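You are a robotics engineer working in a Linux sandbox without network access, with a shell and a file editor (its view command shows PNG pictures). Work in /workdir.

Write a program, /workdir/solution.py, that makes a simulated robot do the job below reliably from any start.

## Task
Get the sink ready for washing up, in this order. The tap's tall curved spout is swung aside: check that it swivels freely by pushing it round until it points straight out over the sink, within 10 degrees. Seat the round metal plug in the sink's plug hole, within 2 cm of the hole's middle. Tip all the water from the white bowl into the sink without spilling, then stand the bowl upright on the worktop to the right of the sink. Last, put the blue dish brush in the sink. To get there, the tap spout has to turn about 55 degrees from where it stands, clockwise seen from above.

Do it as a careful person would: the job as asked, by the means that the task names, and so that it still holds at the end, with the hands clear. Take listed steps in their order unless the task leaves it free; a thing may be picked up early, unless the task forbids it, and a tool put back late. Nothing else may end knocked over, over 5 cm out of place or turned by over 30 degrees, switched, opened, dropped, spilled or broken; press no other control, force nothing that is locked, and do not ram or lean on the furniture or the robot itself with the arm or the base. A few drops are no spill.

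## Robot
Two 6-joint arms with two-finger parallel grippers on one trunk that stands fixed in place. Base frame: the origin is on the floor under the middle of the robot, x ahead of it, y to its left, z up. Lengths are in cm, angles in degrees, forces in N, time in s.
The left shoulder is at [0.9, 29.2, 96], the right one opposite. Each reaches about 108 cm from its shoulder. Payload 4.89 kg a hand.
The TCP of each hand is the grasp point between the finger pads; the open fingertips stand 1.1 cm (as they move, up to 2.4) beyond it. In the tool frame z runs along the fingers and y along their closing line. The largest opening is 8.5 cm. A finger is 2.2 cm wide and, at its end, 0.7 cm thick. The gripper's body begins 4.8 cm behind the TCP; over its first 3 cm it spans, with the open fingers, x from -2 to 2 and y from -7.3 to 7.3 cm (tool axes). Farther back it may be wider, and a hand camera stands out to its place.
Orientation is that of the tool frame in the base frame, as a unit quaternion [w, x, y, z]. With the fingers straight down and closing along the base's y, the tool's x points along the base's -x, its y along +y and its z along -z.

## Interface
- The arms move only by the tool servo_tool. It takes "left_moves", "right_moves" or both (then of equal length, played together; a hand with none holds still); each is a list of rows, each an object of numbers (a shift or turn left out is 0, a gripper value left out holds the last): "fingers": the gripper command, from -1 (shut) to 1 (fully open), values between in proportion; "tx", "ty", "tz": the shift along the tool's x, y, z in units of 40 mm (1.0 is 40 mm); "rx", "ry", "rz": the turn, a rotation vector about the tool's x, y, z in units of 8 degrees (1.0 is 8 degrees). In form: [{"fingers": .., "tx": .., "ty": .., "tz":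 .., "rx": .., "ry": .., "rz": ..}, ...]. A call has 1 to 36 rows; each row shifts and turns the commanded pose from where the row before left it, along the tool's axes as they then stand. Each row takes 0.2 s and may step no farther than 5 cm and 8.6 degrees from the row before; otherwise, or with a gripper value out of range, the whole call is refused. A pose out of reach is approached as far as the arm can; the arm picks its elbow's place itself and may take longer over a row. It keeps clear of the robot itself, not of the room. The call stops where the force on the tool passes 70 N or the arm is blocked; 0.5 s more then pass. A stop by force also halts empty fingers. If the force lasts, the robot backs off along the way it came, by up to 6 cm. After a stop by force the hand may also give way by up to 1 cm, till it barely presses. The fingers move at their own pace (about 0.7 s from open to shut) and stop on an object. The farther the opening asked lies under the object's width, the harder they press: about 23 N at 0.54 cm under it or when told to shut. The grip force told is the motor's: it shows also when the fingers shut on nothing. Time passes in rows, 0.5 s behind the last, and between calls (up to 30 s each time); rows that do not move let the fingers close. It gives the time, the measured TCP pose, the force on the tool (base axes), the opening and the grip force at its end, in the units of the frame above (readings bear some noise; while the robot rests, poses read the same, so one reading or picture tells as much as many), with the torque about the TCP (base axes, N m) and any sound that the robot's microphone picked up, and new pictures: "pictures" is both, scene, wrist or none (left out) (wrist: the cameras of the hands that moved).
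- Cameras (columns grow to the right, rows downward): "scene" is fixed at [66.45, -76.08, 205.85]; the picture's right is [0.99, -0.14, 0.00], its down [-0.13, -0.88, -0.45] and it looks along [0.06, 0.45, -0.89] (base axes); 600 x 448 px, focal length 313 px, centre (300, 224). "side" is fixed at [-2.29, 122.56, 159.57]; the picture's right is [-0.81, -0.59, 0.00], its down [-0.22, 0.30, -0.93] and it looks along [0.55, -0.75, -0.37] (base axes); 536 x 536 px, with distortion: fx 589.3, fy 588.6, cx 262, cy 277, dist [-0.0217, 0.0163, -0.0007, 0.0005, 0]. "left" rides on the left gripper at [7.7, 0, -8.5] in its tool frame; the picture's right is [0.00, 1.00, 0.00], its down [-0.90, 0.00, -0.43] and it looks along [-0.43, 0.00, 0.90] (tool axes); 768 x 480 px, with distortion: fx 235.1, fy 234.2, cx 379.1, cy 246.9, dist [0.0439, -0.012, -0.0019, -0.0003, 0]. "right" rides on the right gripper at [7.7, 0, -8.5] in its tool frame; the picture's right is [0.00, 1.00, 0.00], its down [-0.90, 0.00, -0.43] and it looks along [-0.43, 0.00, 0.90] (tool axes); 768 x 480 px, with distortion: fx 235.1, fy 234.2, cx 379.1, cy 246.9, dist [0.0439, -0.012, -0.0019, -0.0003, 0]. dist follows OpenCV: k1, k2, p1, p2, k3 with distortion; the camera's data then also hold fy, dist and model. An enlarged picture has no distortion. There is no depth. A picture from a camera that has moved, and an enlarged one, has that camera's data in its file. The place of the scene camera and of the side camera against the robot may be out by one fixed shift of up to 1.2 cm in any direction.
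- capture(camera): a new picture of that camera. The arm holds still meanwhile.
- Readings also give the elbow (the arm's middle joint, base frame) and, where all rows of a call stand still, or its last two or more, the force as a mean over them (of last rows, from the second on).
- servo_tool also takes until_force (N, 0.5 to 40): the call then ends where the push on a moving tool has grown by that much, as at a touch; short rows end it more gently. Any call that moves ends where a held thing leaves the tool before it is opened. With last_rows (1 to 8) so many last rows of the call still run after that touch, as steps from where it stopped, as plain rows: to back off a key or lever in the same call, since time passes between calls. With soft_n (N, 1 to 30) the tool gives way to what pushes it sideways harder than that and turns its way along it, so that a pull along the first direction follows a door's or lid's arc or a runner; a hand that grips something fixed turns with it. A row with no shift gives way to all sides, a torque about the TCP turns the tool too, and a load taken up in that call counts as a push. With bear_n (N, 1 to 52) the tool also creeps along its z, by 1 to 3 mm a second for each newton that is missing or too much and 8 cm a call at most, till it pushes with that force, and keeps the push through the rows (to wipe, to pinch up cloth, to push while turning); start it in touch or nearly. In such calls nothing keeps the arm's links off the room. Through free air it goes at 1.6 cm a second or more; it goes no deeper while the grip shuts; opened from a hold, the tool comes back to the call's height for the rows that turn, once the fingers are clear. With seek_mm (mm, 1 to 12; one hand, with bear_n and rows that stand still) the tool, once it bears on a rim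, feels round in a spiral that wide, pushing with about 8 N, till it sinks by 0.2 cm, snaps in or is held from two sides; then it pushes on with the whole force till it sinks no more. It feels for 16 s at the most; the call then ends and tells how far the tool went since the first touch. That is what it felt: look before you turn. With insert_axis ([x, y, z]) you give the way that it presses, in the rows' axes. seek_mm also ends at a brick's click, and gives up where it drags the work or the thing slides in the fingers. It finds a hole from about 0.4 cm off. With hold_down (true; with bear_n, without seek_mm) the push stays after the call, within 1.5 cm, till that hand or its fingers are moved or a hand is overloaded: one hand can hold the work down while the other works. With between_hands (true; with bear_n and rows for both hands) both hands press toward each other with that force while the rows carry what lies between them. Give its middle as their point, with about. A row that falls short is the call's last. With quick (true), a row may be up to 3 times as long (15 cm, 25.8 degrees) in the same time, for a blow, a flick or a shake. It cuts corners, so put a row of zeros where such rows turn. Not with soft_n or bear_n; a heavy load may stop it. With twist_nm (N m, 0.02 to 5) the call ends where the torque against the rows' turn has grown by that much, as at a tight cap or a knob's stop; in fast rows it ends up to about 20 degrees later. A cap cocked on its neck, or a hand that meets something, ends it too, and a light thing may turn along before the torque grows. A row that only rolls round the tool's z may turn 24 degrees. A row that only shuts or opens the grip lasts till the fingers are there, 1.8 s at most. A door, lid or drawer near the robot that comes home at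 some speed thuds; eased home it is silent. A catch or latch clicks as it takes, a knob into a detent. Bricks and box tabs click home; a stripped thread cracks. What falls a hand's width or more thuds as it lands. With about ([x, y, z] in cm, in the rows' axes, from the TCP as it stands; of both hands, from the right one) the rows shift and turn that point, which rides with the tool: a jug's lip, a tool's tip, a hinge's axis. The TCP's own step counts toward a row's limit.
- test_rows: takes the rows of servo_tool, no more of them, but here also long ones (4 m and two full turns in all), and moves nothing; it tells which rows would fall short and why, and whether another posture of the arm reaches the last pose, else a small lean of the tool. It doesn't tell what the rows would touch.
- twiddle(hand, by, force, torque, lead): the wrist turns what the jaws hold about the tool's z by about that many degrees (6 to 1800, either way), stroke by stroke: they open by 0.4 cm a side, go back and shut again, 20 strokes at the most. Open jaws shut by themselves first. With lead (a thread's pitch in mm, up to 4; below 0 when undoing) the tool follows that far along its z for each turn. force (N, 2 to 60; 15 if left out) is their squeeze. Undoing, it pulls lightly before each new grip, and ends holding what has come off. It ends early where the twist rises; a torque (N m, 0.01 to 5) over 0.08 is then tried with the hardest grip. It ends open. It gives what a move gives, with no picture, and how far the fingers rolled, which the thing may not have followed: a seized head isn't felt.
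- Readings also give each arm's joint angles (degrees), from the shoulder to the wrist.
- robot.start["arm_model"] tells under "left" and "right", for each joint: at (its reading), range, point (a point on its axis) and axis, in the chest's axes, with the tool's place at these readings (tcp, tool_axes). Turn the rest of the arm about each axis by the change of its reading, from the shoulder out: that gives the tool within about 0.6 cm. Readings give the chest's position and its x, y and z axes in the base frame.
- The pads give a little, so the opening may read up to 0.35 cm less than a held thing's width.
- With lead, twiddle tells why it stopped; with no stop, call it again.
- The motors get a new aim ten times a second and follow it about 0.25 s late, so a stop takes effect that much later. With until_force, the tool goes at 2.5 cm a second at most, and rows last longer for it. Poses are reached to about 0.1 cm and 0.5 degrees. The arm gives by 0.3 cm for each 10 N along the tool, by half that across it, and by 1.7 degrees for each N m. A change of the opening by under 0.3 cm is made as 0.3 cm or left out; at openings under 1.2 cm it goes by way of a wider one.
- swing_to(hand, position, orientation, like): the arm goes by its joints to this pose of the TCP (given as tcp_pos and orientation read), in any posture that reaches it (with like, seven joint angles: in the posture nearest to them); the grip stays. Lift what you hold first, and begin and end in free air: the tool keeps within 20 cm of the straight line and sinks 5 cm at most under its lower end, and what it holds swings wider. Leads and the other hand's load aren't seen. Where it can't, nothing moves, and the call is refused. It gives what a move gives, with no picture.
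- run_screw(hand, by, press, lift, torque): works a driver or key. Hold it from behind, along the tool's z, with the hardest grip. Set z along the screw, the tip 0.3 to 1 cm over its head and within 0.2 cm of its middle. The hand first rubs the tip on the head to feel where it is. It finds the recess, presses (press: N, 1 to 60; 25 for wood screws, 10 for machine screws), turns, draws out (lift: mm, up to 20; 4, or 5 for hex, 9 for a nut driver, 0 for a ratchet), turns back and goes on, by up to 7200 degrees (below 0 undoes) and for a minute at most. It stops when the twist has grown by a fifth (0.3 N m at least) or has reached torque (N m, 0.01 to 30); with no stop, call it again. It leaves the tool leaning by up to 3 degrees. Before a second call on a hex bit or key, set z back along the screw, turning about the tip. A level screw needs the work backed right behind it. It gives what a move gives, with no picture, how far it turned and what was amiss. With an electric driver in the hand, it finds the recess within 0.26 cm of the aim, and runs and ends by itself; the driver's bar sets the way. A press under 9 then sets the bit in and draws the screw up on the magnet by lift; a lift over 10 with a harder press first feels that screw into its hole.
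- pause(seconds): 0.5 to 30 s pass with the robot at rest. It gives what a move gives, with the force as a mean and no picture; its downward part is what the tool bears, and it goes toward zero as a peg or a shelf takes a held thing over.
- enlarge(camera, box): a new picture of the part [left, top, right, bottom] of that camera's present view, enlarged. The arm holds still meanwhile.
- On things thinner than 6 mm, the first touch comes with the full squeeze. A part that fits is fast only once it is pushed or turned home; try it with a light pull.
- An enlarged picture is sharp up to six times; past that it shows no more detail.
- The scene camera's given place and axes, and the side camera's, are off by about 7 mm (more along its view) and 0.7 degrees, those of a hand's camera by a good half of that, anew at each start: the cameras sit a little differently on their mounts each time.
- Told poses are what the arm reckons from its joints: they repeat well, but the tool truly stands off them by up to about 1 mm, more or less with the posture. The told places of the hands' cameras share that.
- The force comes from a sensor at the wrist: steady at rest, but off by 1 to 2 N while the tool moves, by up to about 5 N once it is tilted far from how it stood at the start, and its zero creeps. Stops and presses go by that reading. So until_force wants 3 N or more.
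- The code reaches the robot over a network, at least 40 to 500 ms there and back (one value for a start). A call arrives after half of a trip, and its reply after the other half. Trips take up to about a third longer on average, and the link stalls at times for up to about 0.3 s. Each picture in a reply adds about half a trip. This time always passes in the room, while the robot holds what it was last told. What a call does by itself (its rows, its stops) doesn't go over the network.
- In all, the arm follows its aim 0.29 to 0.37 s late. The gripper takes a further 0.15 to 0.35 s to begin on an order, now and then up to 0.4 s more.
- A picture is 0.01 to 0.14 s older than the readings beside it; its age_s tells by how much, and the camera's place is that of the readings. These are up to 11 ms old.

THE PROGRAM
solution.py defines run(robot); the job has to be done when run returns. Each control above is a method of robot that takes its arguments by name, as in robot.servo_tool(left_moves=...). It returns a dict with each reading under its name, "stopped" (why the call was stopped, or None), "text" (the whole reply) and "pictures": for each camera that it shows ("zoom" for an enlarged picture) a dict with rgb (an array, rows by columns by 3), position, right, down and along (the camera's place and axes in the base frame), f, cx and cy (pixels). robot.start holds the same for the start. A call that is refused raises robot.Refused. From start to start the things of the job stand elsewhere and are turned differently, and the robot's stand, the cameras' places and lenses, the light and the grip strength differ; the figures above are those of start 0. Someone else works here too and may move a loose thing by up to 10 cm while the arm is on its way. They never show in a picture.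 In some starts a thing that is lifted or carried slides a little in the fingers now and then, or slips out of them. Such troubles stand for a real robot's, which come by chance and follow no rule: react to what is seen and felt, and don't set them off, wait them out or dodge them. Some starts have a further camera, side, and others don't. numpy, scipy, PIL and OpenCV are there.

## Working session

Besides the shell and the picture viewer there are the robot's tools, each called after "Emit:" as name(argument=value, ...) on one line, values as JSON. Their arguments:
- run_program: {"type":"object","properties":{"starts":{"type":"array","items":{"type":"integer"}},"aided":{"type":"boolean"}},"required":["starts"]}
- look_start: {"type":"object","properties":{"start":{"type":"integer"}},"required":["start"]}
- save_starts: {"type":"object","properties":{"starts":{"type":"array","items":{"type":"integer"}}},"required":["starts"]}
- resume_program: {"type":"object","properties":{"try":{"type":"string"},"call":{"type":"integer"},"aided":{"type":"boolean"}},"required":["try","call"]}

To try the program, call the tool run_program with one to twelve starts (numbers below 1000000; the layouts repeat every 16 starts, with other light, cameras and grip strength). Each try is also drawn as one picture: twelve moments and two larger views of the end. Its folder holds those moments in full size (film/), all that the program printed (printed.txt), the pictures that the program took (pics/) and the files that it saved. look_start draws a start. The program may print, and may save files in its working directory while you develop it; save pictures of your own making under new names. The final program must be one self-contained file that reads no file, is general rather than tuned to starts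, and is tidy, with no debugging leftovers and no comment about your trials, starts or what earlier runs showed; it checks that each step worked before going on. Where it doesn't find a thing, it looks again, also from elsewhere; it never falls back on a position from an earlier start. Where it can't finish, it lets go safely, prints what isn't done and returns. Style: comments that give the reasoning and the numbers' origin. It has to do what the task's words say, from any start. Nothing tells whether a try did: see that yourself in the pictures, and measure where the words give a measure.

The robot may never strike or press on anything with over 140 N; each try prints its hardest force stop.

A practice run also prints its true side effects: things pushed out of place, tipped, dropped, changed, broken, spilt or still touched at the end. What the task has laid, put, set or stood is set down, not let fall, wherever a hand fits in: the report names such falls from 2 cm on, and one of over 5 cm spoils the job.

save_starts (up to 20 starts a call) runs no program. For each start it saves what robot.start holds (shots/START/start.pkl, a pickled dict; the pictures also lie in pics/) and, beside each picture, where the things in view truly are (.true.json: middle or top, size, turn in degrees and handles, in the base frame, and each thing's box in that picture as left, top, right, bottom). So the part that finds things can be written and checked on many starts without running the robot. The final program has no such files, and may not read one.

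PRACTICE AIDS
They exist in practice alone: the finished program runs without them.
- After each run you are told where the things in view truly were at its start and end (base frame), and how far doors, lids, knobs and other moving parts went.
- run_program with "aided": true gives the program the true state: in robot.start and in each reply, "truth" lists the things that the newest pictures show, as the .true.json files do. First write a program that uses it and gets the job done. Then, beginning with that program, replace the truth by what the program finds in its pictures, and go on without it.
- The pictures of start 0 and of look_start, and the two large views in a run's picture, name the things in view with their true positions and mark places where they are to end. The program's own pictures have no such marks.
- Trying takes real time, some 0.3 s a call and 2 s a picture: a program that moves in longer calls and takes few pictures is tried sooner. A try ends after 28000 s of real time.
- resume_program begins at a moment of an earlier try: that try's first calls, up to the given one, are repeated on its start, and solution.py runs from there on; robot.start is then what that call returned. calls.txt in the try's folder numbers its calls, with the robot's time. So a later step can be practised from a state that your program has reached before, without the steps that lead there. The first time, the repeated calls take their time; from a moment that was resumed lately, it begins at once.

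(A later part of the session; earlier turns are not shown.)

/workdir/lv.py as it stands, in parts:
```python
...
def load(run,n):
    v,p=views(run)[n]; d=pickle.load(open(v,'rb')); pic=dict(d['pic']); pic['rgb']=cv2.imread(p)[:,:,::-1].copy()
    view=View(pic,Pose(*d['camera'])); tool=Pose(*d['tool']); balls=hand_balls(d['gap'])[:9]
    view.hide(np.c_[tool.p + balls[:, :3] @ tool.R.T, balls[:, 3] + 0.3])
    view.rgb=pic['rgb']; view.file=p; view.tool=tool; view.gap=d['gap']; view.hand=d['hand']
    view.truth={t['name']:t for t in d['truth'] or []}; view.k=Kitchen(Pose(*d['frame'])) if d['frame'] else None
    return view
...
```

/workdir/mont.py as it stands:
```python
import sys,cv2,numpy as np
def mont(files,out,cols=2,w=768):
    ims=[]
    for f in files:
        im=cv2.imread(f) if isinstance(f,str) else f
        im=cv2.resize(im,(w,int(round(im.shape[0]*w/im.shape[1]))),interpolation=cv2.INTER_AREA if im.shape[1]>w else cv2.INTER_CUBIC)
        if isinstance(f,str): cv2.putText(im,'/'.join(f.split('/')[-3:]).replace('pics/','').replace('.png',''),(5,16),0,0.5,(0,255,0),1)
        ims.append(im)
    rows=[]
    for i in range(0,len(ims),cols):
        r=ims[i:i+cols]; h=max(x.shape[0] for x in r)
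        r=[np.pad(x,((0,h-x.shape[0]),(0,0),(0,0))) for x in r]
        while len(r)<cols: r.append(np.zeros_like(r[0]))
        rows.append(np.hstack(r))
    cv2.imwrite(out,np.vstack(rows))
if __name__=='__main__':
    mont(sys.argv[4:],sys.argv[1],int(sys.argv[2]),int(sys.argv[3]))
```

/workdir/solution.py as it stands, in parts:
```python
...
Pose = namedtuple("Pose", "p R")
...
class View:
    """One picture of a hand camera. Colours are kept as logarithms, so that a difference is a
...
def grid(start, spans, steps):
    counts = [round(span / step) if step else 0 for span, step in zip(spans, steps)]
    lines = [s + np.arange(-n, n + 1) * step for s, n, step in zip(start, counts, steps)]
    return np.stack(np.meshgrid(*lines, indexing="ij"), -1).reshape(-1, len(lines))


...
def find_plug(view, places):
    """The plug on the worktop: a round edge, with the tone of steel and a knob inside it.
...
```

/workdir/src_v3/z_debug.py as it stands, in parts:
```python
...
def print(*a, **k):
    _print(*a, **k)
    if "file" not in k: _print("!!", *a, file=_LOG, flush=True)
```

```bash
cd /workdir && sed -n 1020,1530p solution.py
```

```text
        view = self.look_from(self.right, -27, -50, 39, lean=12)
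        self.spot_bottle(view)
        self.clutter = find_clutter(view, self.kitchen.places(self.kitchen.at(-8, -50), 40)[0])
        return view

    def spot_bottle(self, view):
        bottle = find_bottle(view, self.kitchen.places()[0])
        if bottle is not None:
            self.kitchen.solids["bottle"] = [Solid(bottle.p, bottle.p, BOTTLE_R + 0.5, BOTTLE_H)]

    def note(self, thing, frame):
        self.seen[thing.name] = frame
        self.kitchen.solids[thing.name] = [] if frame is None else thing.solids(frame)
        return frame

    def spot(self, thing, view, near=None):
        """Seeks the thing in this view, and notes where it is if it shows.

        From a place `near` which it was, it may have been moved by up to 10 cm."""
        worktop, floor = self.kitchen.places(near, 14.0)
        frame = thing.find(view, worktop)
        if frame is None and thing.find_sunk:
            frame = thing.find_sunk(view, self.kitchen.floor_in_sight(view.camera.p, floor))
        return frame and self.note(thing, frame)

    def where(self, thing):
        """Where the thing was last seen; if that isn't known, it is sought."""
        if self.seen.get(thing.name) is not None:
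            return self.seen[thing.name]
        for station in sorted(self.stations, key=lambda station: station[0] is not self.busy):
            frame = self.spot(thing, self.look_from(*station))
            if frame is not None:
                # Should this prove a false sighting, the next search begins elsewhere.
                self.stations.remove(station)
                self.stations.append(station)
                return frame
        raise Trouble(f"the {thing.name} isn't to be found")

    # ---- choosing a way ----

    def room_at(self, places, apart_from):
        """How far each place is from the clutter, the other things and the worktop's edges."""
        q = self.kitchen.local(places)
        flange = np.hypot(np.maximum(np.abs(q[:, 0]) - FLANGE_U, 0),
                          np.maximum(np.abs(q[:, 1]) - FLANGE_V, 0))
        return np.min([KDTree(self.clutter).query(places)[0], flange, q[:, 0] - FRONT_U,
                       self.kitchen.distance(places, ["spout", apart_from])], 0)

    def free_places(self, thing, us, vs, needed, ample):
        """Those of these places on the worktop that have room, the best first. A centimetre of
        room is worth ten of nearness to the left arm, which has to reach them all."""
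        places = np.array([self.kitchen.at(u, v) for u in us for v in vs])
        room = np.minimum(self.room_at(places, thing.name), ample)
        order = np.argsort(0.1 * np.linalg.norm(places - self.left.arm.base, axis=1) - room)
        return [places[i] for i in order if room[i] > needed]

    def grasp_room(self, hand, thing, frame, hold):
        """The slack of coming to the thing at this frame, and of leaving it there."""
        astride, grasp = compose(frame, entry(hold)), compose(frame, hold)
        hover = backed(astride, thing.hover)
        room = self.slack(hand, [hover, astride, grasp, shifted(grasp, LIFT * Z)], thing.open_gap,
                          ignore=[thing.name], landing=True)
        if room < TIGHT:
            return room
        return min(room, self.slack(hand, [over_rim(self.kitchen, hover), hover], FULL_GAP))

    def load_room(self, hand, thing, frame, hold):
        """The slack of lifting the thing from this frame, or of lowering it there."""
        grasp = compose(frame, hold)
        above = shifted(grasp, LIFT * Z)
        return self.slack(hand, [over_rim(self.kitchen, above), above, grasp], thing.held[1],
                          load=carried(thing.balls, hold), ignore=[thing.name], landing=True)

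    def best_frame(self, hand, thing, frames, hold, lying=False):
        """The first of the frames that no later one clearly beats in slack, and its slack."""
        if thing.round:
            # The wrist is least twisted, and the reach longest, with the hand facing outward.
            frames = sorted(frames, key=lambda frame: abs(wrap(
                bearing(frame.R[:, 0]) - hand.arm.outward(frame.p))))
        best, most = None, -np.inf
        for frame in frames:
            room = self.grasp_room(hand, thing, frame, hold)
            if room > most and not lying:
                room = min(room, self.load_room(hand, thing, frame, hold))
            if room > most + 0.4:
                best, most = frame, room
            if most > ROOMY - 0.4:
                break
        return best, min(most, ROOMY)

    def best_way(self, hand, thing, frame, goals):
        """How this hand best takes the thing from its frame to one of the goals, or None."""
        starts = turned(frame.p) if thing.round else [frame]
        best, needed = None, TIGHT
        for hold in thing.holds:
            start, room = self.best_frame(hand, thing, starts, hold, lying=True)
            if room > needed:
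                goal, goal_room = self.best_frame(hand, thing, goals, hold)
                if min(room, goal_room) > needed:
                    best = Way(thing, hand, hold, start, goal, min(room, goal_room))
                    needed = best.room + 0.7     # later holds lean more, so have to be worth it
        return best

    def relay(self, thing, frame, stops, goals, direct=None):
        """The best way to a stop from which the left hand can take the thing on to its goal,
        unless the direct way is about as good."""
        best, most = direct, -np.inf if direct is None else direct.room
        for stop in stops:
            if most > FAIR:
                break
            onward = self.best_way(self.left, thing, stop[0], goals)
            if onward is None or onward.room <= most or level_distance(stop[0].p, frame.p) < 3:
                continue
            for hand in (self.right, self.left):
                way = self.best_way(hand, thing, frame, stop)
                if way is not None and min(way.room, onward.room) > most + 0.5:
                    best, most = way, min(way.room, onward.room)
        return best

    # ---- picking and placing ----

    def confirm(self, way, frame):
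        """The thing's frame by a new look; an Upset if that is off the frame it is expected at."""
        thing = way.thing
        found = self.spot(thing, way.hand.look(), frame.p)
        if found is None:
            self.note(thing, None)
            raise Upset(f"the {thing.name} isn't where it was")
        found = Pose(found.p, frame.R) if thing.round else found
        if level_distance(found.p, frame.p) > 1.5 or found.R[:, 0] @ frame.R[:, 0] < 0.99:
            raise Upset(f"the {thing.name} has been moved")
        return found

    def pick(self, way):
        """Takes the thing and lifts it. Someone may move it even after the last look, so the
        fingers feel their way."""
        thing, hand = way.thing, way.hand
        self.travel(hand, backed(compose(way.start, entry(way.hold)), thing.hover))
        frame = self.confirm(way, way.start)
        astride, grasp = compose(frame, entry(way.hold)), compose(frame, way.hold)
        hand.grip(thing.open_gap)
        try:
            if hand.feel(backed(astride, 1.5), 5.0, 0.4) or hand.feel(astride, 5.0, 0.2):
                # A touch just short of the grasp is the ground, or the plug's disc.
                if np.linalg.norm(hand.aim.p - astride.p) > 0.9:
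                    raise Upset(f"the fingers met something on the way to the {thing.name}")
                hand.go(shifted(hand.aim, 0.3 * Z))
            if thing is FULL_BOWL:
                # A miss costs nothing with the other things, but a bad hold on this would spill.
                self.confirm(way, frame)
                hand.move(leg(hand.aim, grasp, swing=3.0, eased=True))
            hand.grip(thing.shut_gap)
            if not (hand.holds() and thing.held[0] < hand.gap() < thing.held[1]):
                raise Upset(f"the fingers missed the {thing.name}")
        except Upset:
            self.let_go(way)
            raise
        self.note(thing, None)
        self.under_way, hand.load = way._replace(start=frame), carried(thing.balls, way.hold)
        hand.go(shifted(hand.aim, LIFT * Z), step=0.7)
        if self.check_hold():
            self.carry(shifted(frame, LIFT * Z))

    def check_hold(self):
        """Makes sure that the thing is still held. Tells whether it has turned in the fingers."""
        way = self.under_way
        if not way.hand.holds():
            raise Upset(f"the {way.thing.name} slipped out of the fingers")
        if way.thing.name != BOWL.name:
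            return False
        hold = bowl_hold_at(way.hand.gap())
        if abs(lean_of(hold) - lean_of(way.hold)) < 6.0:
            return False
        self.under_way, way.hand.load = way._replace(hold=hold), carried(BOWL.balls, hold)
        return True

    def carry(self, frame):
        """At half speed, turning about the thing's own middle, so that water doesn't slosh.
        A bowl that has sagged on the way is brought level again."""
        for _ in range(3):
            way = self.under_way
            self.travel(way.hand, compose(frame, way.hold), step=2.0, swing=5.0,
                        anchor=invert(way.hold).p)
            if not self.check_hold():
                return

    def place(self, goal):
        """Sets the thing down by touch, leaves it and looks where it lies."""
        self.carry(shifted(goal, LIFT * Z))
        way = self.under_way
        hand, pose = way.hand, compose(goal, way.hold)
        if not (hand.feel(shifted(pose, 1.5 * Z), 5.0, 0.35)
                or hand.feel(shifted(pose, -2.0 * Z), 5.0, 0.2)):
            raise Upset(f"the {way.thing.name} met no ground")
        self.let_go(way)
        self.spot(way.thing, hand.look(), goal.p)

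    def let_go(self, way):
        thing, hand = way.thing, way.hand
        hand.grip(thing.open_gap)
        self.under_way = hand.load = None
        self.note(thing, None)
        steep = entry(hand.aim)
        hand.follow(through([hand.aim, steep, backed(steep, thing.hover)], step=1.5, swing=4.0))
        hand.grip(FULL_GAP)

    def shift(self, way):
        if way is None:
            raise Trouble("it is out of reach")
        self.pick(way)
        self.place(way.goal)

    def recover(self):
        """Empties the hand: what it still holds goes back to where it was, else straight down."""
        way = self.under_way
        if way is None:
            return
        if way.hand.holds():
            try:
                self.place(way.start)
            except (Trouble, Upset):
                way.hand.feel(shifted(way.hand.aim, -40.0 * Z), 5.0, 0.35)
                self.let_go(way)
        else:
            self.under_way = way.hand.load = None
            way.hand.grip(FULL_GAP)
            self.spot(way.thing, way.hand.look())

    def insist(self, check, action):
        """Acts till the check says that the outcome holds."""
        for _ in range(TRIES):
            try:
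                if check():
                    return
                action()
            except Upset as upset:
                print("Taking it up anew:", upset)
                self.recover()
        if not check():
            raise Trouble(f"it didn't come right in {TRIES} tries")


# --------------------------------------------------------------------------------------------
# The job: for each step a check, and an action for as long as the check fails
# --------------------------------------------------------------------------------------------

# Pinched, the bowl is then tipped by 90 degrees. Its wall is level at the lip at about 80.
POURED_LEAN = -71


class Job(Worker):
    def __init__(self, robot):
        super().__init__(robot)
        self.hole_found = False
        self.stand = None        # where the bowl is to stand in the end
        self.pours = 0           # how often it has been tipped
        self.tipped = False      # whether that was right over, the last time

    # ---- the spout ----

    def spout_is_straight(self):
        """Measured from two sides, as from one the spout looks alike at two angles."""
        views = []
        for v, yaw in ((26, -38), (-4, 0), (12, -18)):
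            views.append(self.look_from(self.left, -16, v, 31, yaw, 70))
            angle = find_spout(views, self.kitchen) if len(views) > 1 else None
            if angle is not None:
                self.kitchen.spout = [angle]
                return abs(angle) < 5.0      # half of what is allowed; the measure is good to 2
        raise Trouble("the spout isn't in sight")

    def push_pose(self, angle, yaw, way, grip):
        """Shut fingers, nearly level, with their flank against the piece that hangs down.

        They point along `yaw` and push clockwise if `way` is 1. The tube's middle is half a
        finger and its own radius from theirs, and `grip` beyond the TCP."""
        R = tool_axes(yaw, 75, yaw) @ turn(Z, -90 * way)
        return Pose(self.kitchen.spout_end(angle, 23.5) - R @ [-1.1 - SPOUT_TUBE, 0, grip], R)

    def best_push(self, angle):
        """The push that brings the spout nearest to straight: its hand, the pose that it starts
        from, its arc, and the pose in which it ends clear of the tube."""
        way, best, least = np.sign(angle), None, np.inf
        for hand, yaw, grip, share in itertools.product(
                (self.right, self.left), range(-60, 61, 5), (0.2, 1.0), (0.0, 0.3, 0.6)):
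            angles = np.linspace(angle, share * angle, int(abs(angle) / 2) + 2)
            # The flank has to face the way the tube goes, or the tube slides off it.
            slant = np.abs(self.kitchen.yaw + angles - yaw).max()
            if slant > 45:
                continue
            arc = [self.push_pose(a, yaw, way, grip) for a in angles]
            ready, clear = (shifted(end, 3.0 * end.R[:, 0]) for end in (arc[0], arc[-1]))
            room = self.slack(hand, [backed(ready, 10), ready, *arc[::5], arc[-1], clear,
                                     backed(clear, 10)], 0.0, ignore=["spout"])
            cost = abs(share * angle) + 0.1 * slant + 2 * grip - 2 * min(room, ROOMY)
            if room > TIGHT and cost < least:
                best, least = (hand, ready, arc, clear), cost
        if best is None:
            raise Trouble("it is out of reach")
        return best

    def push_spout(self):
        angle = self.kitchen.spout[0]
        hand, ready, arc, clear = self.best_push(angle)
        self.travel(hand, backed(ready, 10))
        hand.grip(0.0)
        hand.go(ready, step=2.0)
        self.kitchen.spout = list(np.linspace(angle, 0, 5))
        # A free spout takes under 1 N; one that resists 15 N is not to be forced.
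        stuck = hand.follow(through([hand.aim, *arc], step=0.7), touch=15.0)
        hand.go(shifted(hand.aim, clear.p - arc[-1].p), step=1.5)
        hand.go(backed(hand.aim, 10))
        hand.grip(FULL_GAP)
        if stuck:
            raise Trouble("it doesn't swivel freely")

    # ---- the plug ----

    def plug_is_seated(self):
        """From close by, with the hole in the clear between the camera and the fingertips."""
        for v in (0.0, 5.0, -5.0):
            view = self.look_from(self.left, -4, v, -4, 0, 15)
            hole = self.kitchen.hole() if self.hole_found else find_hole(view, self.kitchen)
            if hole is not None:
                # This close look tells the sink's place better than the first one did.
                self.kitchen.frame = Pose(hole + BASIN_DEPTH * Z, self.kitchen.frame.R)
                self.hole_found = True
                seated = seal_share(view, hole) < 0.2
                if seated:
                    self.note(PLUG, upright(hole, 0))
                return seated
        raise Trouble("the plug hole isn't in sight")

    def move_plug(self):
        if self.clutter is None:
            view = self.survey_right()
            self.spot(PLUG, view)
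            self.spot(BRUSH, view)
        plug, seats = self.where(PLUG), turned(self.kitchen.hole())
        # Only the left hand reaches the hole, so the right one may have to bring the plug over.
        stops = self.free_places(PLUG, range(-26, 1, 3), range(-33, -50, -3), PLUG_R + 0.5, 6.5)
        self.shift(self.relay(PLUG, plug, map(turned, stops[:8]), seats,
                              direct=self.best_way(self.left, PLUG, plug, seats)))

    # ---- the bowl ----

    def can_stand_bowl(self, place):
        """Whether the left hand gets it there, both pinched and sagged."""
        return all(self.best_frame(self.left, BOWL, turned(place), bowl_hold_at(gap))[1] > FAIR
                   for gap in (1.1, 1.9))

    def bowl_has_room(self):
        """Whether it has a place, all clear of the sink, that leaves the brush free to fetch."""
        brush = self.spot(BRUSH, self.survey_right()) or self.where(BRUSH)
        bowl, self.stand = self.seen.get(BOWL.name), None
        places = self.free_places(BOWL, range(-22, 8, 3), range(-42, -62, -3),
                                  BOWL_R + 1, BOWL_R + 4)
        for place in itertools.islice(filter(self.can_stand_bowl, places), 6):
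            self.note(BOWL, upright(place, 0))
            way = self.best_way(self.left, BRUSH, brush, self.brush_rests())
            if way is not None and way.room > FAIR:
                self.stand = place
                break
        self.note(BOWL, bowl)
        return self.stand is not None

    def pour_path(self, yaw, u, v, leans):
        """The hand's poses at these leans, with the bowl pointing to the right along the basin.

        The bowl hangs 19.6 cm long from the fingers, so they rise as they turn. That keeps the
        lip just over the basin's rim, and inside it however the bowl lies between the fingers."""
        heights = np.interp(leans, (POURED_LEAN, HOOK_LEAN), (22.0, 9.5))
        return [Pose(self.kitchen.at(u, v, w), turn(Z, self.kitchen.yaw + yaw) @ bowl_hold(lean).R)
                for lean, w in zip(leans, heights)]

    def best_pour(self):
        """With the lip 7 cm or more inside the basin's front wall, and the hand before the spout.
        There has to be room for the bowl hooked, half pinched and pinched."""
        best, most = None, TIGHT
        leans = np.linspace(HOOK_LEAN, POURED_LEAN, 15)
        for pour in itertools.product((-90, -85, -95), (-11.0, -12.0, -13.0), (11.0, 13.0)):
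            room = min(self.slack(self.left, self.pour_path(*pour, part), gap,
                                  load=carried(BOWL.balls, bowl_hold_at(gap)), ignore=[BOWL.name])
                       for gap, part in ((4.1, leans[:5]), (1.9, leans[2:]), (1.1, leans[5:])))
            if min(room, ROOMY) > most + 0.3:
                best, most = pour, room
        if best is None:
            raise Trouble("there is no room to tip the bowl")
        return best

    def tip(self, pour, first, last, rate):
        """Turns the hand from one lean to the other, by `rate` degrees a second."""
        leans = np.linspace(first, last, int(abs(last - first) / (0.2 * rate)) + 2)
        self.left.move(through([self.left.aim, *self.pour_path(*pour, leans)[1:]]))

    def tip_out(self, pour):
        """Tips the bowl as far as its hold bears, and back. Tells whether that was right over.

        The hook holds by the bowl's weight, and lets go at a tilt of 70 degrees, where the bowl
        hangs straight under its rim. So the jaws are told to shut before the water runs (from 22
        degrees on). They often get the wall into a pinch as it grows lighter; while they haven't,
        the tilt stays at 46 degrees, which leaves about 1.5 N of water."""
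        level = lean_of(self.under_way.hold)
        lean = level - 18.0
        self.tip(pour, level, lean, 5.0)         # at 5 degrees a second the stream stays thin
        self.left.grip(0.0)
        while True:
            gap = self.left.gap()
            goal = POURED_LEAN if gap < 2.2 else lean_of(bowl_hold_at(gap)) - 46.0
            if goal > lean - 2.0:
                break
            self.tip(pour, lean, goal, 5.0)
            lean = goal
        self.left.wait(3.0)                      # for the stream to run dry
        self.check_hold()
        self.tip(pour, lean, lean_of(self.under_way.hold), 12.0)
        self.check_hold()
        return lean == POURED_LEAN

    def empty_bowl(self):
        bowl, pour = self.where(BOWL), self.best_pour()
        way = self.best_way(self.left, BOWL if self.pours else FULL_BOWL, bowl, turned(bowl.p))
        if way is None:
            raise Trouble("the bowl is out of reach")
        self.pick(way)
        self.carry(compose(self.pour_path(*pour, [lean_of(way.hold)])[0], invert(way.hold)))
        self.tipped = self.tip_out(pour)
        self.pours += 1
        # With water left in it, it goes back to where it stood, to be taken by a better hold.
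        places = turned(self.stand if self.tipped else bowl.p)
        self.place(self.best_frame(self.left, BOWL, places, self.under_way.hold)[0])

    def bowl_is_empty(self):
        """Seen from above, so that all of its bottom shows."""
        if not self.tipped:
            return False
        place = self.where(BOWL).p
        u, v, _ = self.kitchen.local(place)
        view = self.look_from(self.right if v < -20 else self.left, min(u - 6, -16), v, 28)
        bowl = self.spot(BOWL, view, place)
        if bowl is None:
            self.note(BOWL, None)
            raise Upset("the bowl isn't where it was")
        return water_tint(view, bowl) < 0.065

    def bowl_stands_right(self):
        u, v, _ = self.kitchen.local(self.where(BOWL).p)
        return v < -FLANGE_V - BOWL_R and u > FRONT_U + BOWL_FOOT_R + 2

    def move_bowl(self):
        self.shift(self.best_way(self.left, BOWL, self.where(BOWL), turned(self.stand)))

    # ---- the brush ----

    def brush_rests(self):
        """On the floor of the basin, across it, between the plug and the front wall."""
        return [upright(self.kitchen.at(u, v, -BASIN_DEPTH), self.kitchen.yaw + yaw)
                for u in (-9.5, -8.0) for v in (0, 4, -4) for yaw in (90, -90)]

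    def clear_brush(self):
        """To the strip of worktop in front of the sink, which both hands reach."""
        u = (FRONT_U - FLANGE_U) / 2 + 0.5
        stops = [[upright(self.kitchen.at(u, v), self.kitchen.yaw + yaw)]
                 for v in (-14, -19) for yaw in (90, -90)]
        self.shift(self.relay(BRUSH, self.where(BRUSH), stops, self.brush_rests()))

    def brush_is_in(self):
        return self.where(BRUSH).p[2] < self.kitchen.top - BASIN_DEPTH / 2

    def move_brush(self):
        way = self.best_way(self.left, BRUSH, self.where(BRUSH), self.brush_rests())
        if way is None:
            self.clear_brush()
        else:
            self.shift(way)


def run(robot):
    job = Job(robot)
    spout = ("pushing the spout straight", job.spout_is_straight, job.push_spout)
    plug = ("seating the plug", job.plug_is_seated, job.move_plug)
    steps = [spout, plug,
             ("making room for the bowl", job.bowl_has_room, job.clear_brush),
             ("tipping the water into the sink", job.bowl_is_empty, job.empty_bowl),
             ("standing the bowl right of the sink", job.bowl_stands_right, job.move_bowl),
             ("putting the brush in the sink", job.brush_is_in, job.move_brush),
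             # The hands have since passed close to these two.
             ("checking the plug again", *plug[1:]), ("checking the spout again", *spout[1:])]
    failures = (Trouble, Upset, robot.Refused)
    try:
        job.survey()
        while steps:
            job.insist(*steps[0][1:])
            steps.pop(0)
    except failures as failure:
        print(f"Stopped at {steps[0][0]}: {failure}.")
        print("Not done:", "; ".join(step[0] for step in steps))
    try:
        job.recover()
        job.park()
    except failures as failure:
        print("The hand isn't drawn back:", failure)
```

```bash
cd /workdir && for s in 1001 1002 1005 1011; do echo == $s; cut -c1-150 runs/030_start$s/calls.txt | sed -n 36,82p; done | head -150
```

```text
== 1001
36 124.5 s servo_tool
37 126.5 s servo_tool
38 133.3 s servo_tool
39 141.4 s servo_tool
40 141.6 s capture
41 146.7 s servo_tool
42 147.0 s capture
43 155.8 s servo_tool
44 163.1 s servo_tool
45 163.3 s capture
46 165.9 s servo_tool
47 170.3 s servo_tool
48 172.9 s servo_tool
49 174.6 s servo_tool
50 177.4 s servo_tool
51 182.6 s servo_tool
52 185.3 s servo_tool
53 188.3 s servo_tool
54 189.9 s servo_tool
55 192.3 s servo_tool
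56 194.0 s servo_tool
57 194.3 s capture
58 201.0 s servo_tool
59 209.1 s servo_tool
60 209.3 s capture
61 215.8 s servo_tool
62 216.1 s capture
63 218.6 s servo_tool
64 223.1 s servo_tool
65 225.7 s servo_tool
66 227.4 s servo_tool
67 230.2 s servo_tool
68 238.3 s servo_tool
69 242.3 s servo_tool
70 245.0 s servo_tool
71 248.3 s servo_tool
72 249.8 s servo_tool
73 252.2 s servo_tool
74 254.4 s servo_tool
75 254.7 s capture
76 260.4 s servo_tool
77 260.6 s capture
78 268.9 s servo_tool
79 273.9 s servo_tool
80 274.2 s capture
81 279.8 s servo_tool
82 280.1 s capture
== 1002
36 124.2 s servo_tool
37 130.1 s servo_tool
38 138.2 s servo_tool
39 138.4 s capture
40 143.5 s servo_tool
41 143.8 s capture
42 153.5 s servo_tool
43 159.9 s servo_tool
44 160.1 s capture
45 162.8 s servo_tool
46 167.2 s servo_tool
47 169.9 s servo_tool
48 171.6 s servo_tool
49 174.5 s servo_tool
50 180.2 s servo_tool
51 182.8 s servo_tool
52 186.0 s servo_tool
53 187.5 s servo_tool
54 190.0 s servo_tool
55 192.4 s servo_tool
56 192.6 s capture
57 198.4 s servo_tool
58 206.5 s servo_tool
59 206.8 s capture
60 214.0 s servo_tool
61 214.3 s capture
62 216.2 s servo_tool
63 220.7 s servo_tool
64 223.4 s servo_tool
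65 225.1 s servo_tool
66 228.0 s servo_tool
67 234.7 s servo_tool
68 240.4 s servo_tool
69 244.1 s servo_tool
70 246.8 s servo_tool
71 249.9 s servo_tool
72 251.6 s servo_tool
73 254.1 s servo_tool
74 255.9 s servo_tool
75 256.2 s capture
76 261.9 s servo_tool
77 262.3 s capture
78 270.6 s servo_tool
79 275.3 s servo_tool
80 275.5 s capture
81 281.3 s servo_tool
82 286.8 s servo_tool
== 1005
36 132.9 s servo_tool
37 135.7 s servo_tool
38 138.7 s servo_tool
39 140.5 s servo_tool
40 143.0 s servo_tool
41 145.4 s servo_tool
42 145.7 s capture
43 151.9 s servo_tool
44 159.7 s servo_tool
45 160.2 s capture
46 167.6 s servo_tool
47 167.8 s capture
48 169.9 s servo_tool
49 174.4 s servo_tool
50 177.2 s servo_tool
51 178.9 s servo_tool
52 180.7 s servo_tool
53 183.2 s servo_tool
54 185.6 s servo_tool
55 192.0 s servo_tool
56 192.4 s capture
57 197.6 s servo_tool
58 197.9 s capture
59 205.5 s servo_tool
60 205.8 s capture
61 207.9 s servo_tool
62 212.4 s servo_tool
63 215.2 s servo_tool
64 217.5 s servo_tool
65 220.4 s servo_tool
66 227.3 s servo_tool
67 233.5 s servo_tool
68 237.2 s servo_tool
69 240.0 s servo_tool
70 243.2 s servo_tool
71 244.7 s servo_tool
72 247.3 s servo_tool
73 249.3 s servo_tool
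74 249.6 s capture
75 257.0 s servo_tool
76 257.3 s capture
77 265.3 s servo_tool
78 270.3 s servo_tool
79 270.6 s capture
80 276.6 s servo_tool
81 282.4 s servo_tool
82 282.7 s capture
== 1011
36 116.0 s servo_tool
37 121.2 s servo_tool
38 121.4 s capture
39 126.3 s servo_tool
40 126.5 s capture
```

```bash
cd /workdir && f=""; for s in runs/030_*; do f="$f $(ls $s/pics/*_right.png | tail -1)"; done; python3 mont.py my/fin030_bowls.png 3 520 $f
```

```text
(no output)
```

View /workdir/my/fin030_bowls.png

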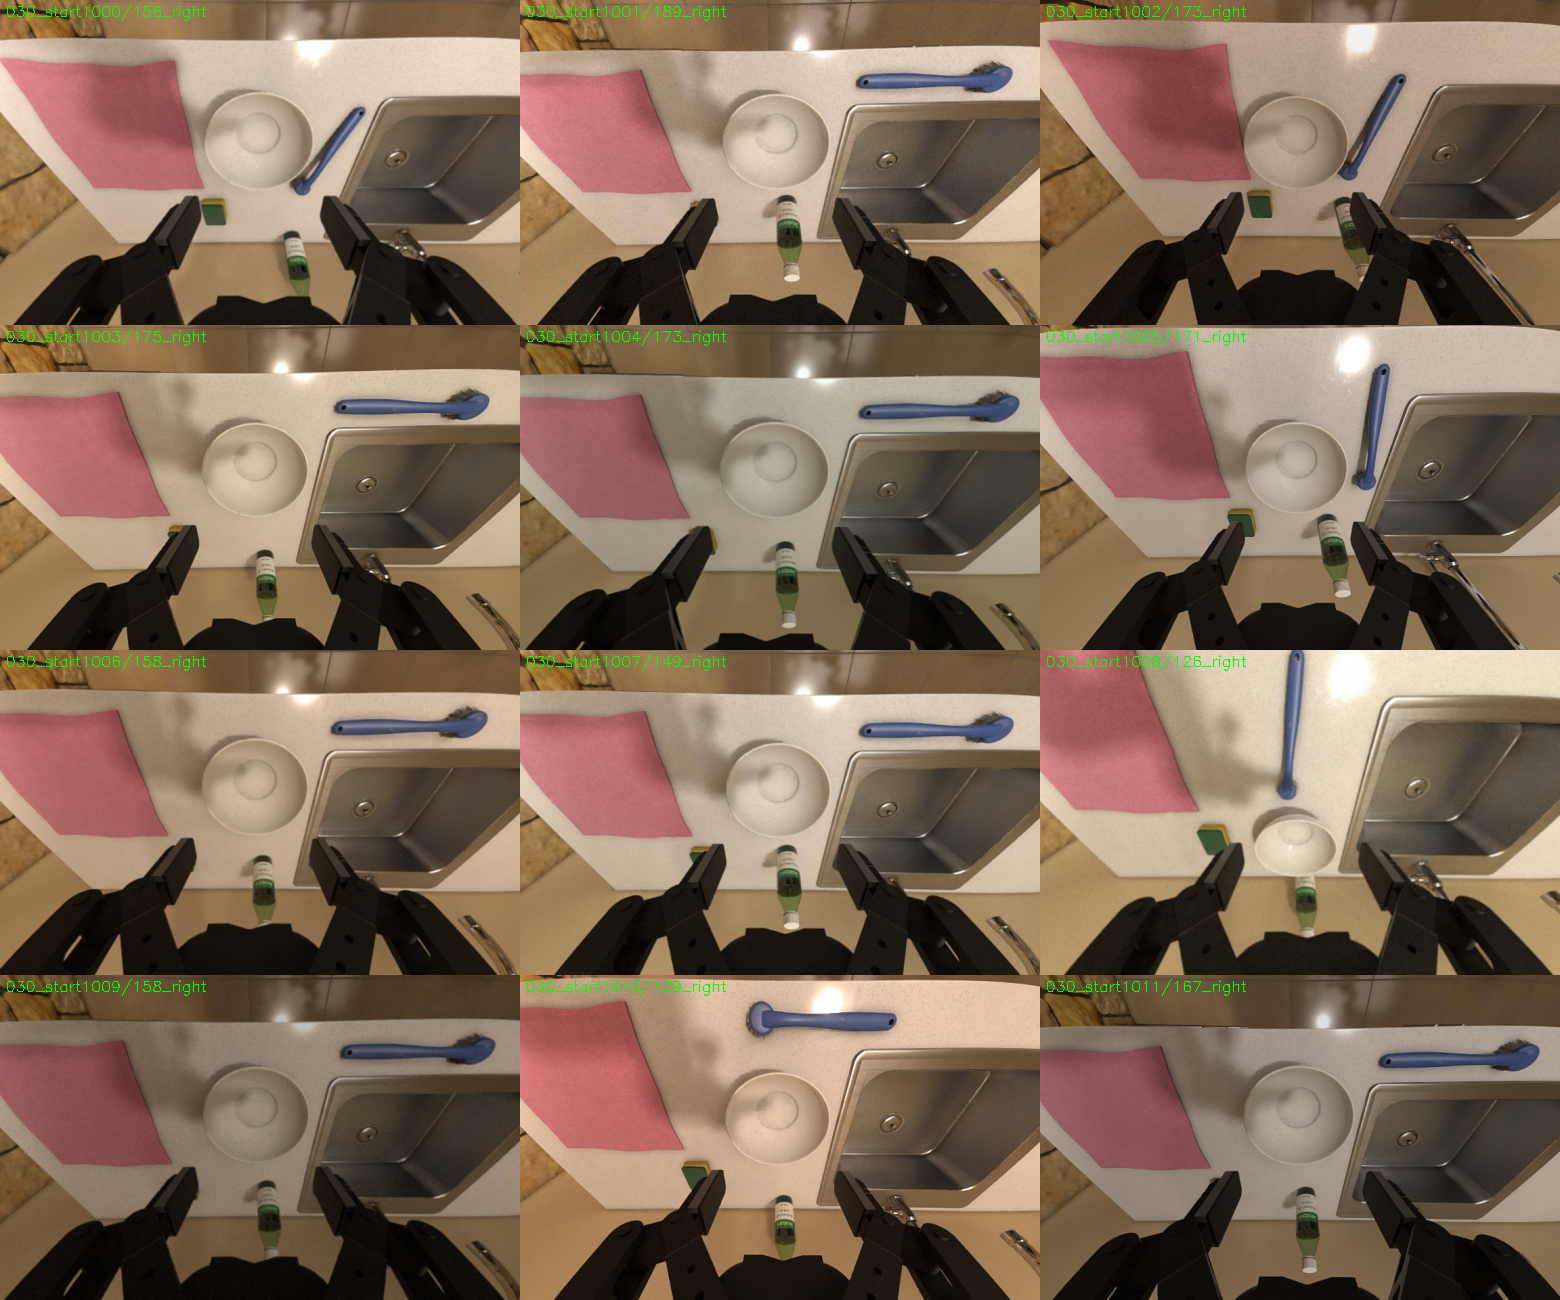

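```bash
cd /workdir && for s in 1001 1002 1005 1011; do echo == $s; ls runs/030_start$s/pics/*.png | xargs -n1 basename | tr '\n' ' '; echo; done
```

```text
== 1001
000_left.png 000_right.png 000_scene.png 000_side.png 006_left.png 009_left.png 011_left.png 029_left.png 031_left.png 034_left.png 038_right.png 042_right.png 056_left.png 058_left.png 062_right.png 077_right.png 081_left.png 084_left.png 099_left.png 102_left.png 105_right.png 108_right.png 122_right.png 124_right.png 128_left.png 132_left.png 156_left.png 158_left.png 186_left.png 189_right.png 193_left.png 207_left.png 209_left.png 211_left.png 213_left.png 
== 1002
000_left.png 000_right.png 000_scene.png 000_side.png 006_left.png 009_left.png 011_left.png 028_left.png 030_left.png 033_left.png 037_right.png 040_right.png 054_left.png 056_left.png 060_right.png 075_right.png 080_left.png 082_left.png 099_left.png 101_left.png 105_right.png 109_left.png 113_left.png 137_left.png 139_left.png 169_left.png 173_right.png 178_left.png 192_left.png 194_left.png 196_left.png 199_left.png 
== 1005
000_left.png 000_right.png 000_scene.png 000_side.png 006_left.png 009_left.png 011_left.png 030_left.png 032_left.png 036_left.png 040_right.png 044_right.png 060_right.png 064_left.png 067_left.png 079_left.png 081_left.png 084_left.png 101_left.png 103_left.png 107_right.png 111_left.png 115_left.png 137_left.png 139_left.png 166_left.png 171_right.png 174_left.png 189_left.png 191_left.png 193_left.png 195_left.png 
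== 1011
000_left.png 000_right.png 000_scene.png 000_side.png 006_left.png 009_left.png 011_left.png 024_left.png 026_left.png 029_left.png 034_right.png 040_left.png 052_left.png 054_left.png 057_left.png 075_left.png 077_left.png 081_right.png 083_right.png 099_right.png 102_right.png 107_left.png 111_left.png 134_left.png 136_left.png 163_left.png 167_right.png 170_left.png 185_left.png 187_left.png 189_left.png 191_left.png 
```

```bash
cd /workdir && r=runs/030_start; python3 mont.py my/fin030_miss.png 4 390 \
${r}1001/pics/034_left.png ${r}1001/pics/038_right.png ${r}1001/pics/042_right.png ${r}1001/pics/056_left.png \
${r}1002/pics/033_left.png ${r}1002/pics/037_right.png ${r}1002/pics/040_right.png ${r}1002/pics/054_left.png \
${r}1005/pics/040_right.png ${r}1005/pics/044_right.png ${r}1005/pics/060_right.png ${r}1005/pics/064_left.png \
${r}1011/pics/034_right.png ${r}1011/pics/040_left.png ${r}1011/pics/052_left.png ${r}1011/pics/057_left.png; for s in 1001 1002 1005 1011; do echo == $s; grep -n capture ${r}$s/calls.txt | cut -d: -f2 | cut -d' ' -f1 | tr '\n' ' '; echo; done
```

```text
== 1001
5 7 9 21 23 25 28 30 40 42 45 57 60 62 75 77 80 82 94 96 99 103 123 125 149 152 155 168 170 172 174 
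== 1002
5 7 9 20 22 24 27 29 39 41 44 56 59 61 75 77 80 83 87 107 109 134 138 142 155 157 159 161 
== 1005
5 7 9 21 23 25 28 30 42 45 47 56 58 60 74 76 79 82 86 104 106 129 133 136 149 151 153 155 
== 1011
5 7 9 18 20 22 25 29 38 40 42 56 58 61 63 76 78 82 86 105 107 130 133 136 149 151 153 155 
```

```bash
cd /workdir && r=runs/030_start; cat > /tmp/missm.py <<'E'
import sys,glob,json,numpy as np,cv2
sys.path.insert(0,'/workdir')
import solution as S
from PIL import Image
def view(f):
    j=json.load(open(f[:-4]+'.json')); 
    j['rgb']=np.array(Image.open(f).convert('RGB'))
    return j
print(json.load(open('/workdir/runs/030_start1001/pics/042_right.json')))
E
python3 /tmp/missm.py; python3 mont.py my/fin030_miss.png 2 640 \
${r}1001/pics/042_right.png ${r}1001/pics/062_right.png \
${r}1002/pics/040_right.png ${r}1002/pics/060_right.png \
${r}1005/pics/067_left.png ${r}1005/pics/084_left.png \
${r}1011/pics/040_left.png ${r}1011/pics/057_left.png
```

```text
{'position': [74.1, -23.58, 111.23], 'right': [0.0038, 1.0, -0.0039], 'down': [0.9026, -0.0017, 0.4306], 'along': [0.4306, -0.0052, -0.9025], 'f': 235.1, 'cx': 379.1, 'cy': 246.9, 'fy': 234.2, 'dist': [0.0439, -0.012, -0.0019, -0.0003, 0], 'model': 'radial', 'age_s': 0.043}
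```

View /workdir/my/fin030_miss.png

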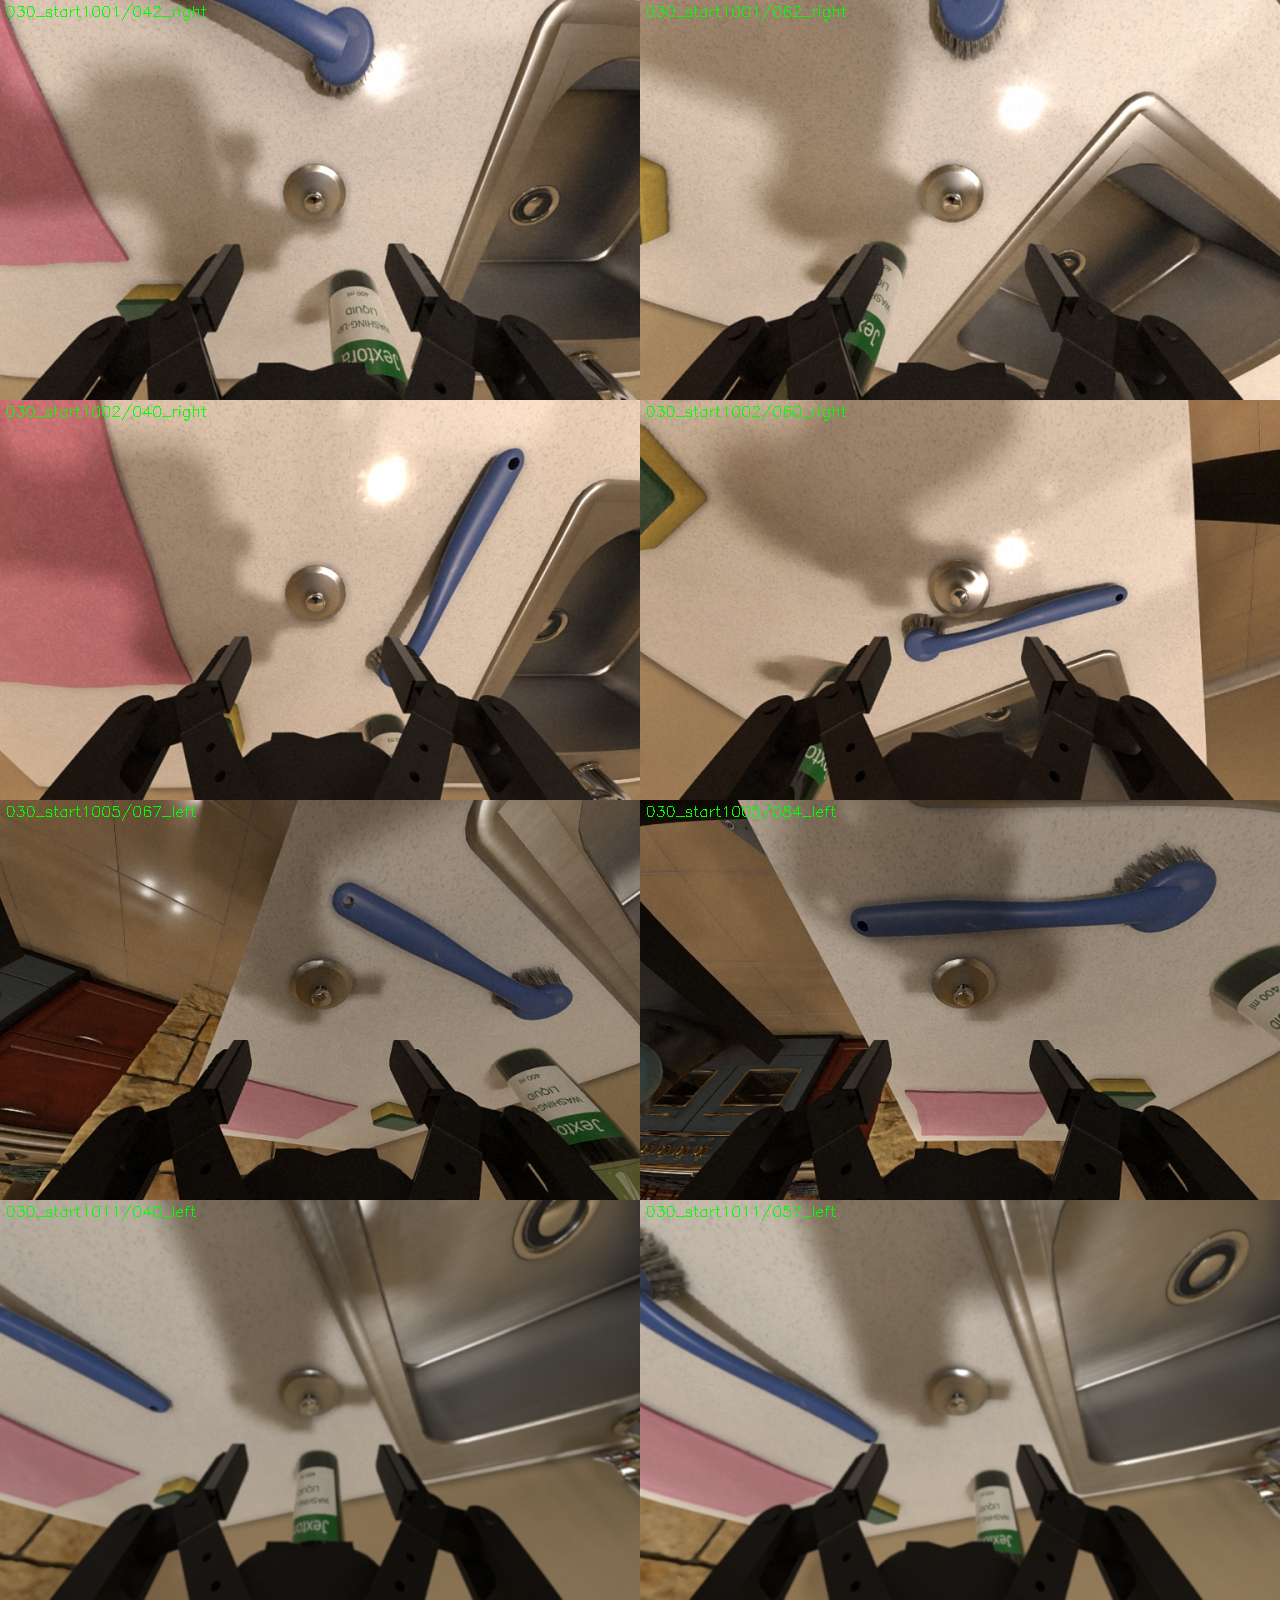

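```bash
cd /workdir && cat > /tmp/missm.py <<'E'
import sys,json,numpy as np
sys.path.insert(0,'/workdir')
import solution as S
from PIL import Image
def plug(f):
    j=json.load(open(f[:-4]+'.json')); j['rgb']=np.array(Image.open(f).convert('RGB'))
    cam=S.Pose(np.array(j['position']),np.array([j[k] for k in('right','down','along')]).T)
    v=S.View(j,cam)
    c=cam.p+cam.R[:,2]*(91-cam.p[2])/cam.R[2,2]
    r=S.find_plug(v,S.grid(c,[8,8,0],[.4,.4,0]))
    return None if r is None else r.p[:2]
for s,a,b in((1001,'042_right','062_right'),(1002,'040_right','060_right'),(1005,'067_left','084_left'),(1011,'040_left','057_left')):
    p,q=(plug(f'/workdir/runs/030_start{s}/pics/{n}.png') for n in(a,b))
    print(s,p,q,None if p is None or q is None else np.linalg.norm(p-q))
E
python3 /tmp/missm.py; rm -rf __pycache__
```

```text
1001 [ 82.35211967 -23.79656066] [ 83.67380662 -15.89796987] 8.00840763671581
1002 [ 72.43711264 -35.37521874] [ 75.1001152  -28.62863757] 7.25313312206502
1005 [ 61.20388652 -21.51979204] [ 66.51204025 -20.00980838] 5.518745033023874
1011 [84.85936883 -8.2697146 ] [77.11236538 -9.8533489 ] 7.907209363249597
```

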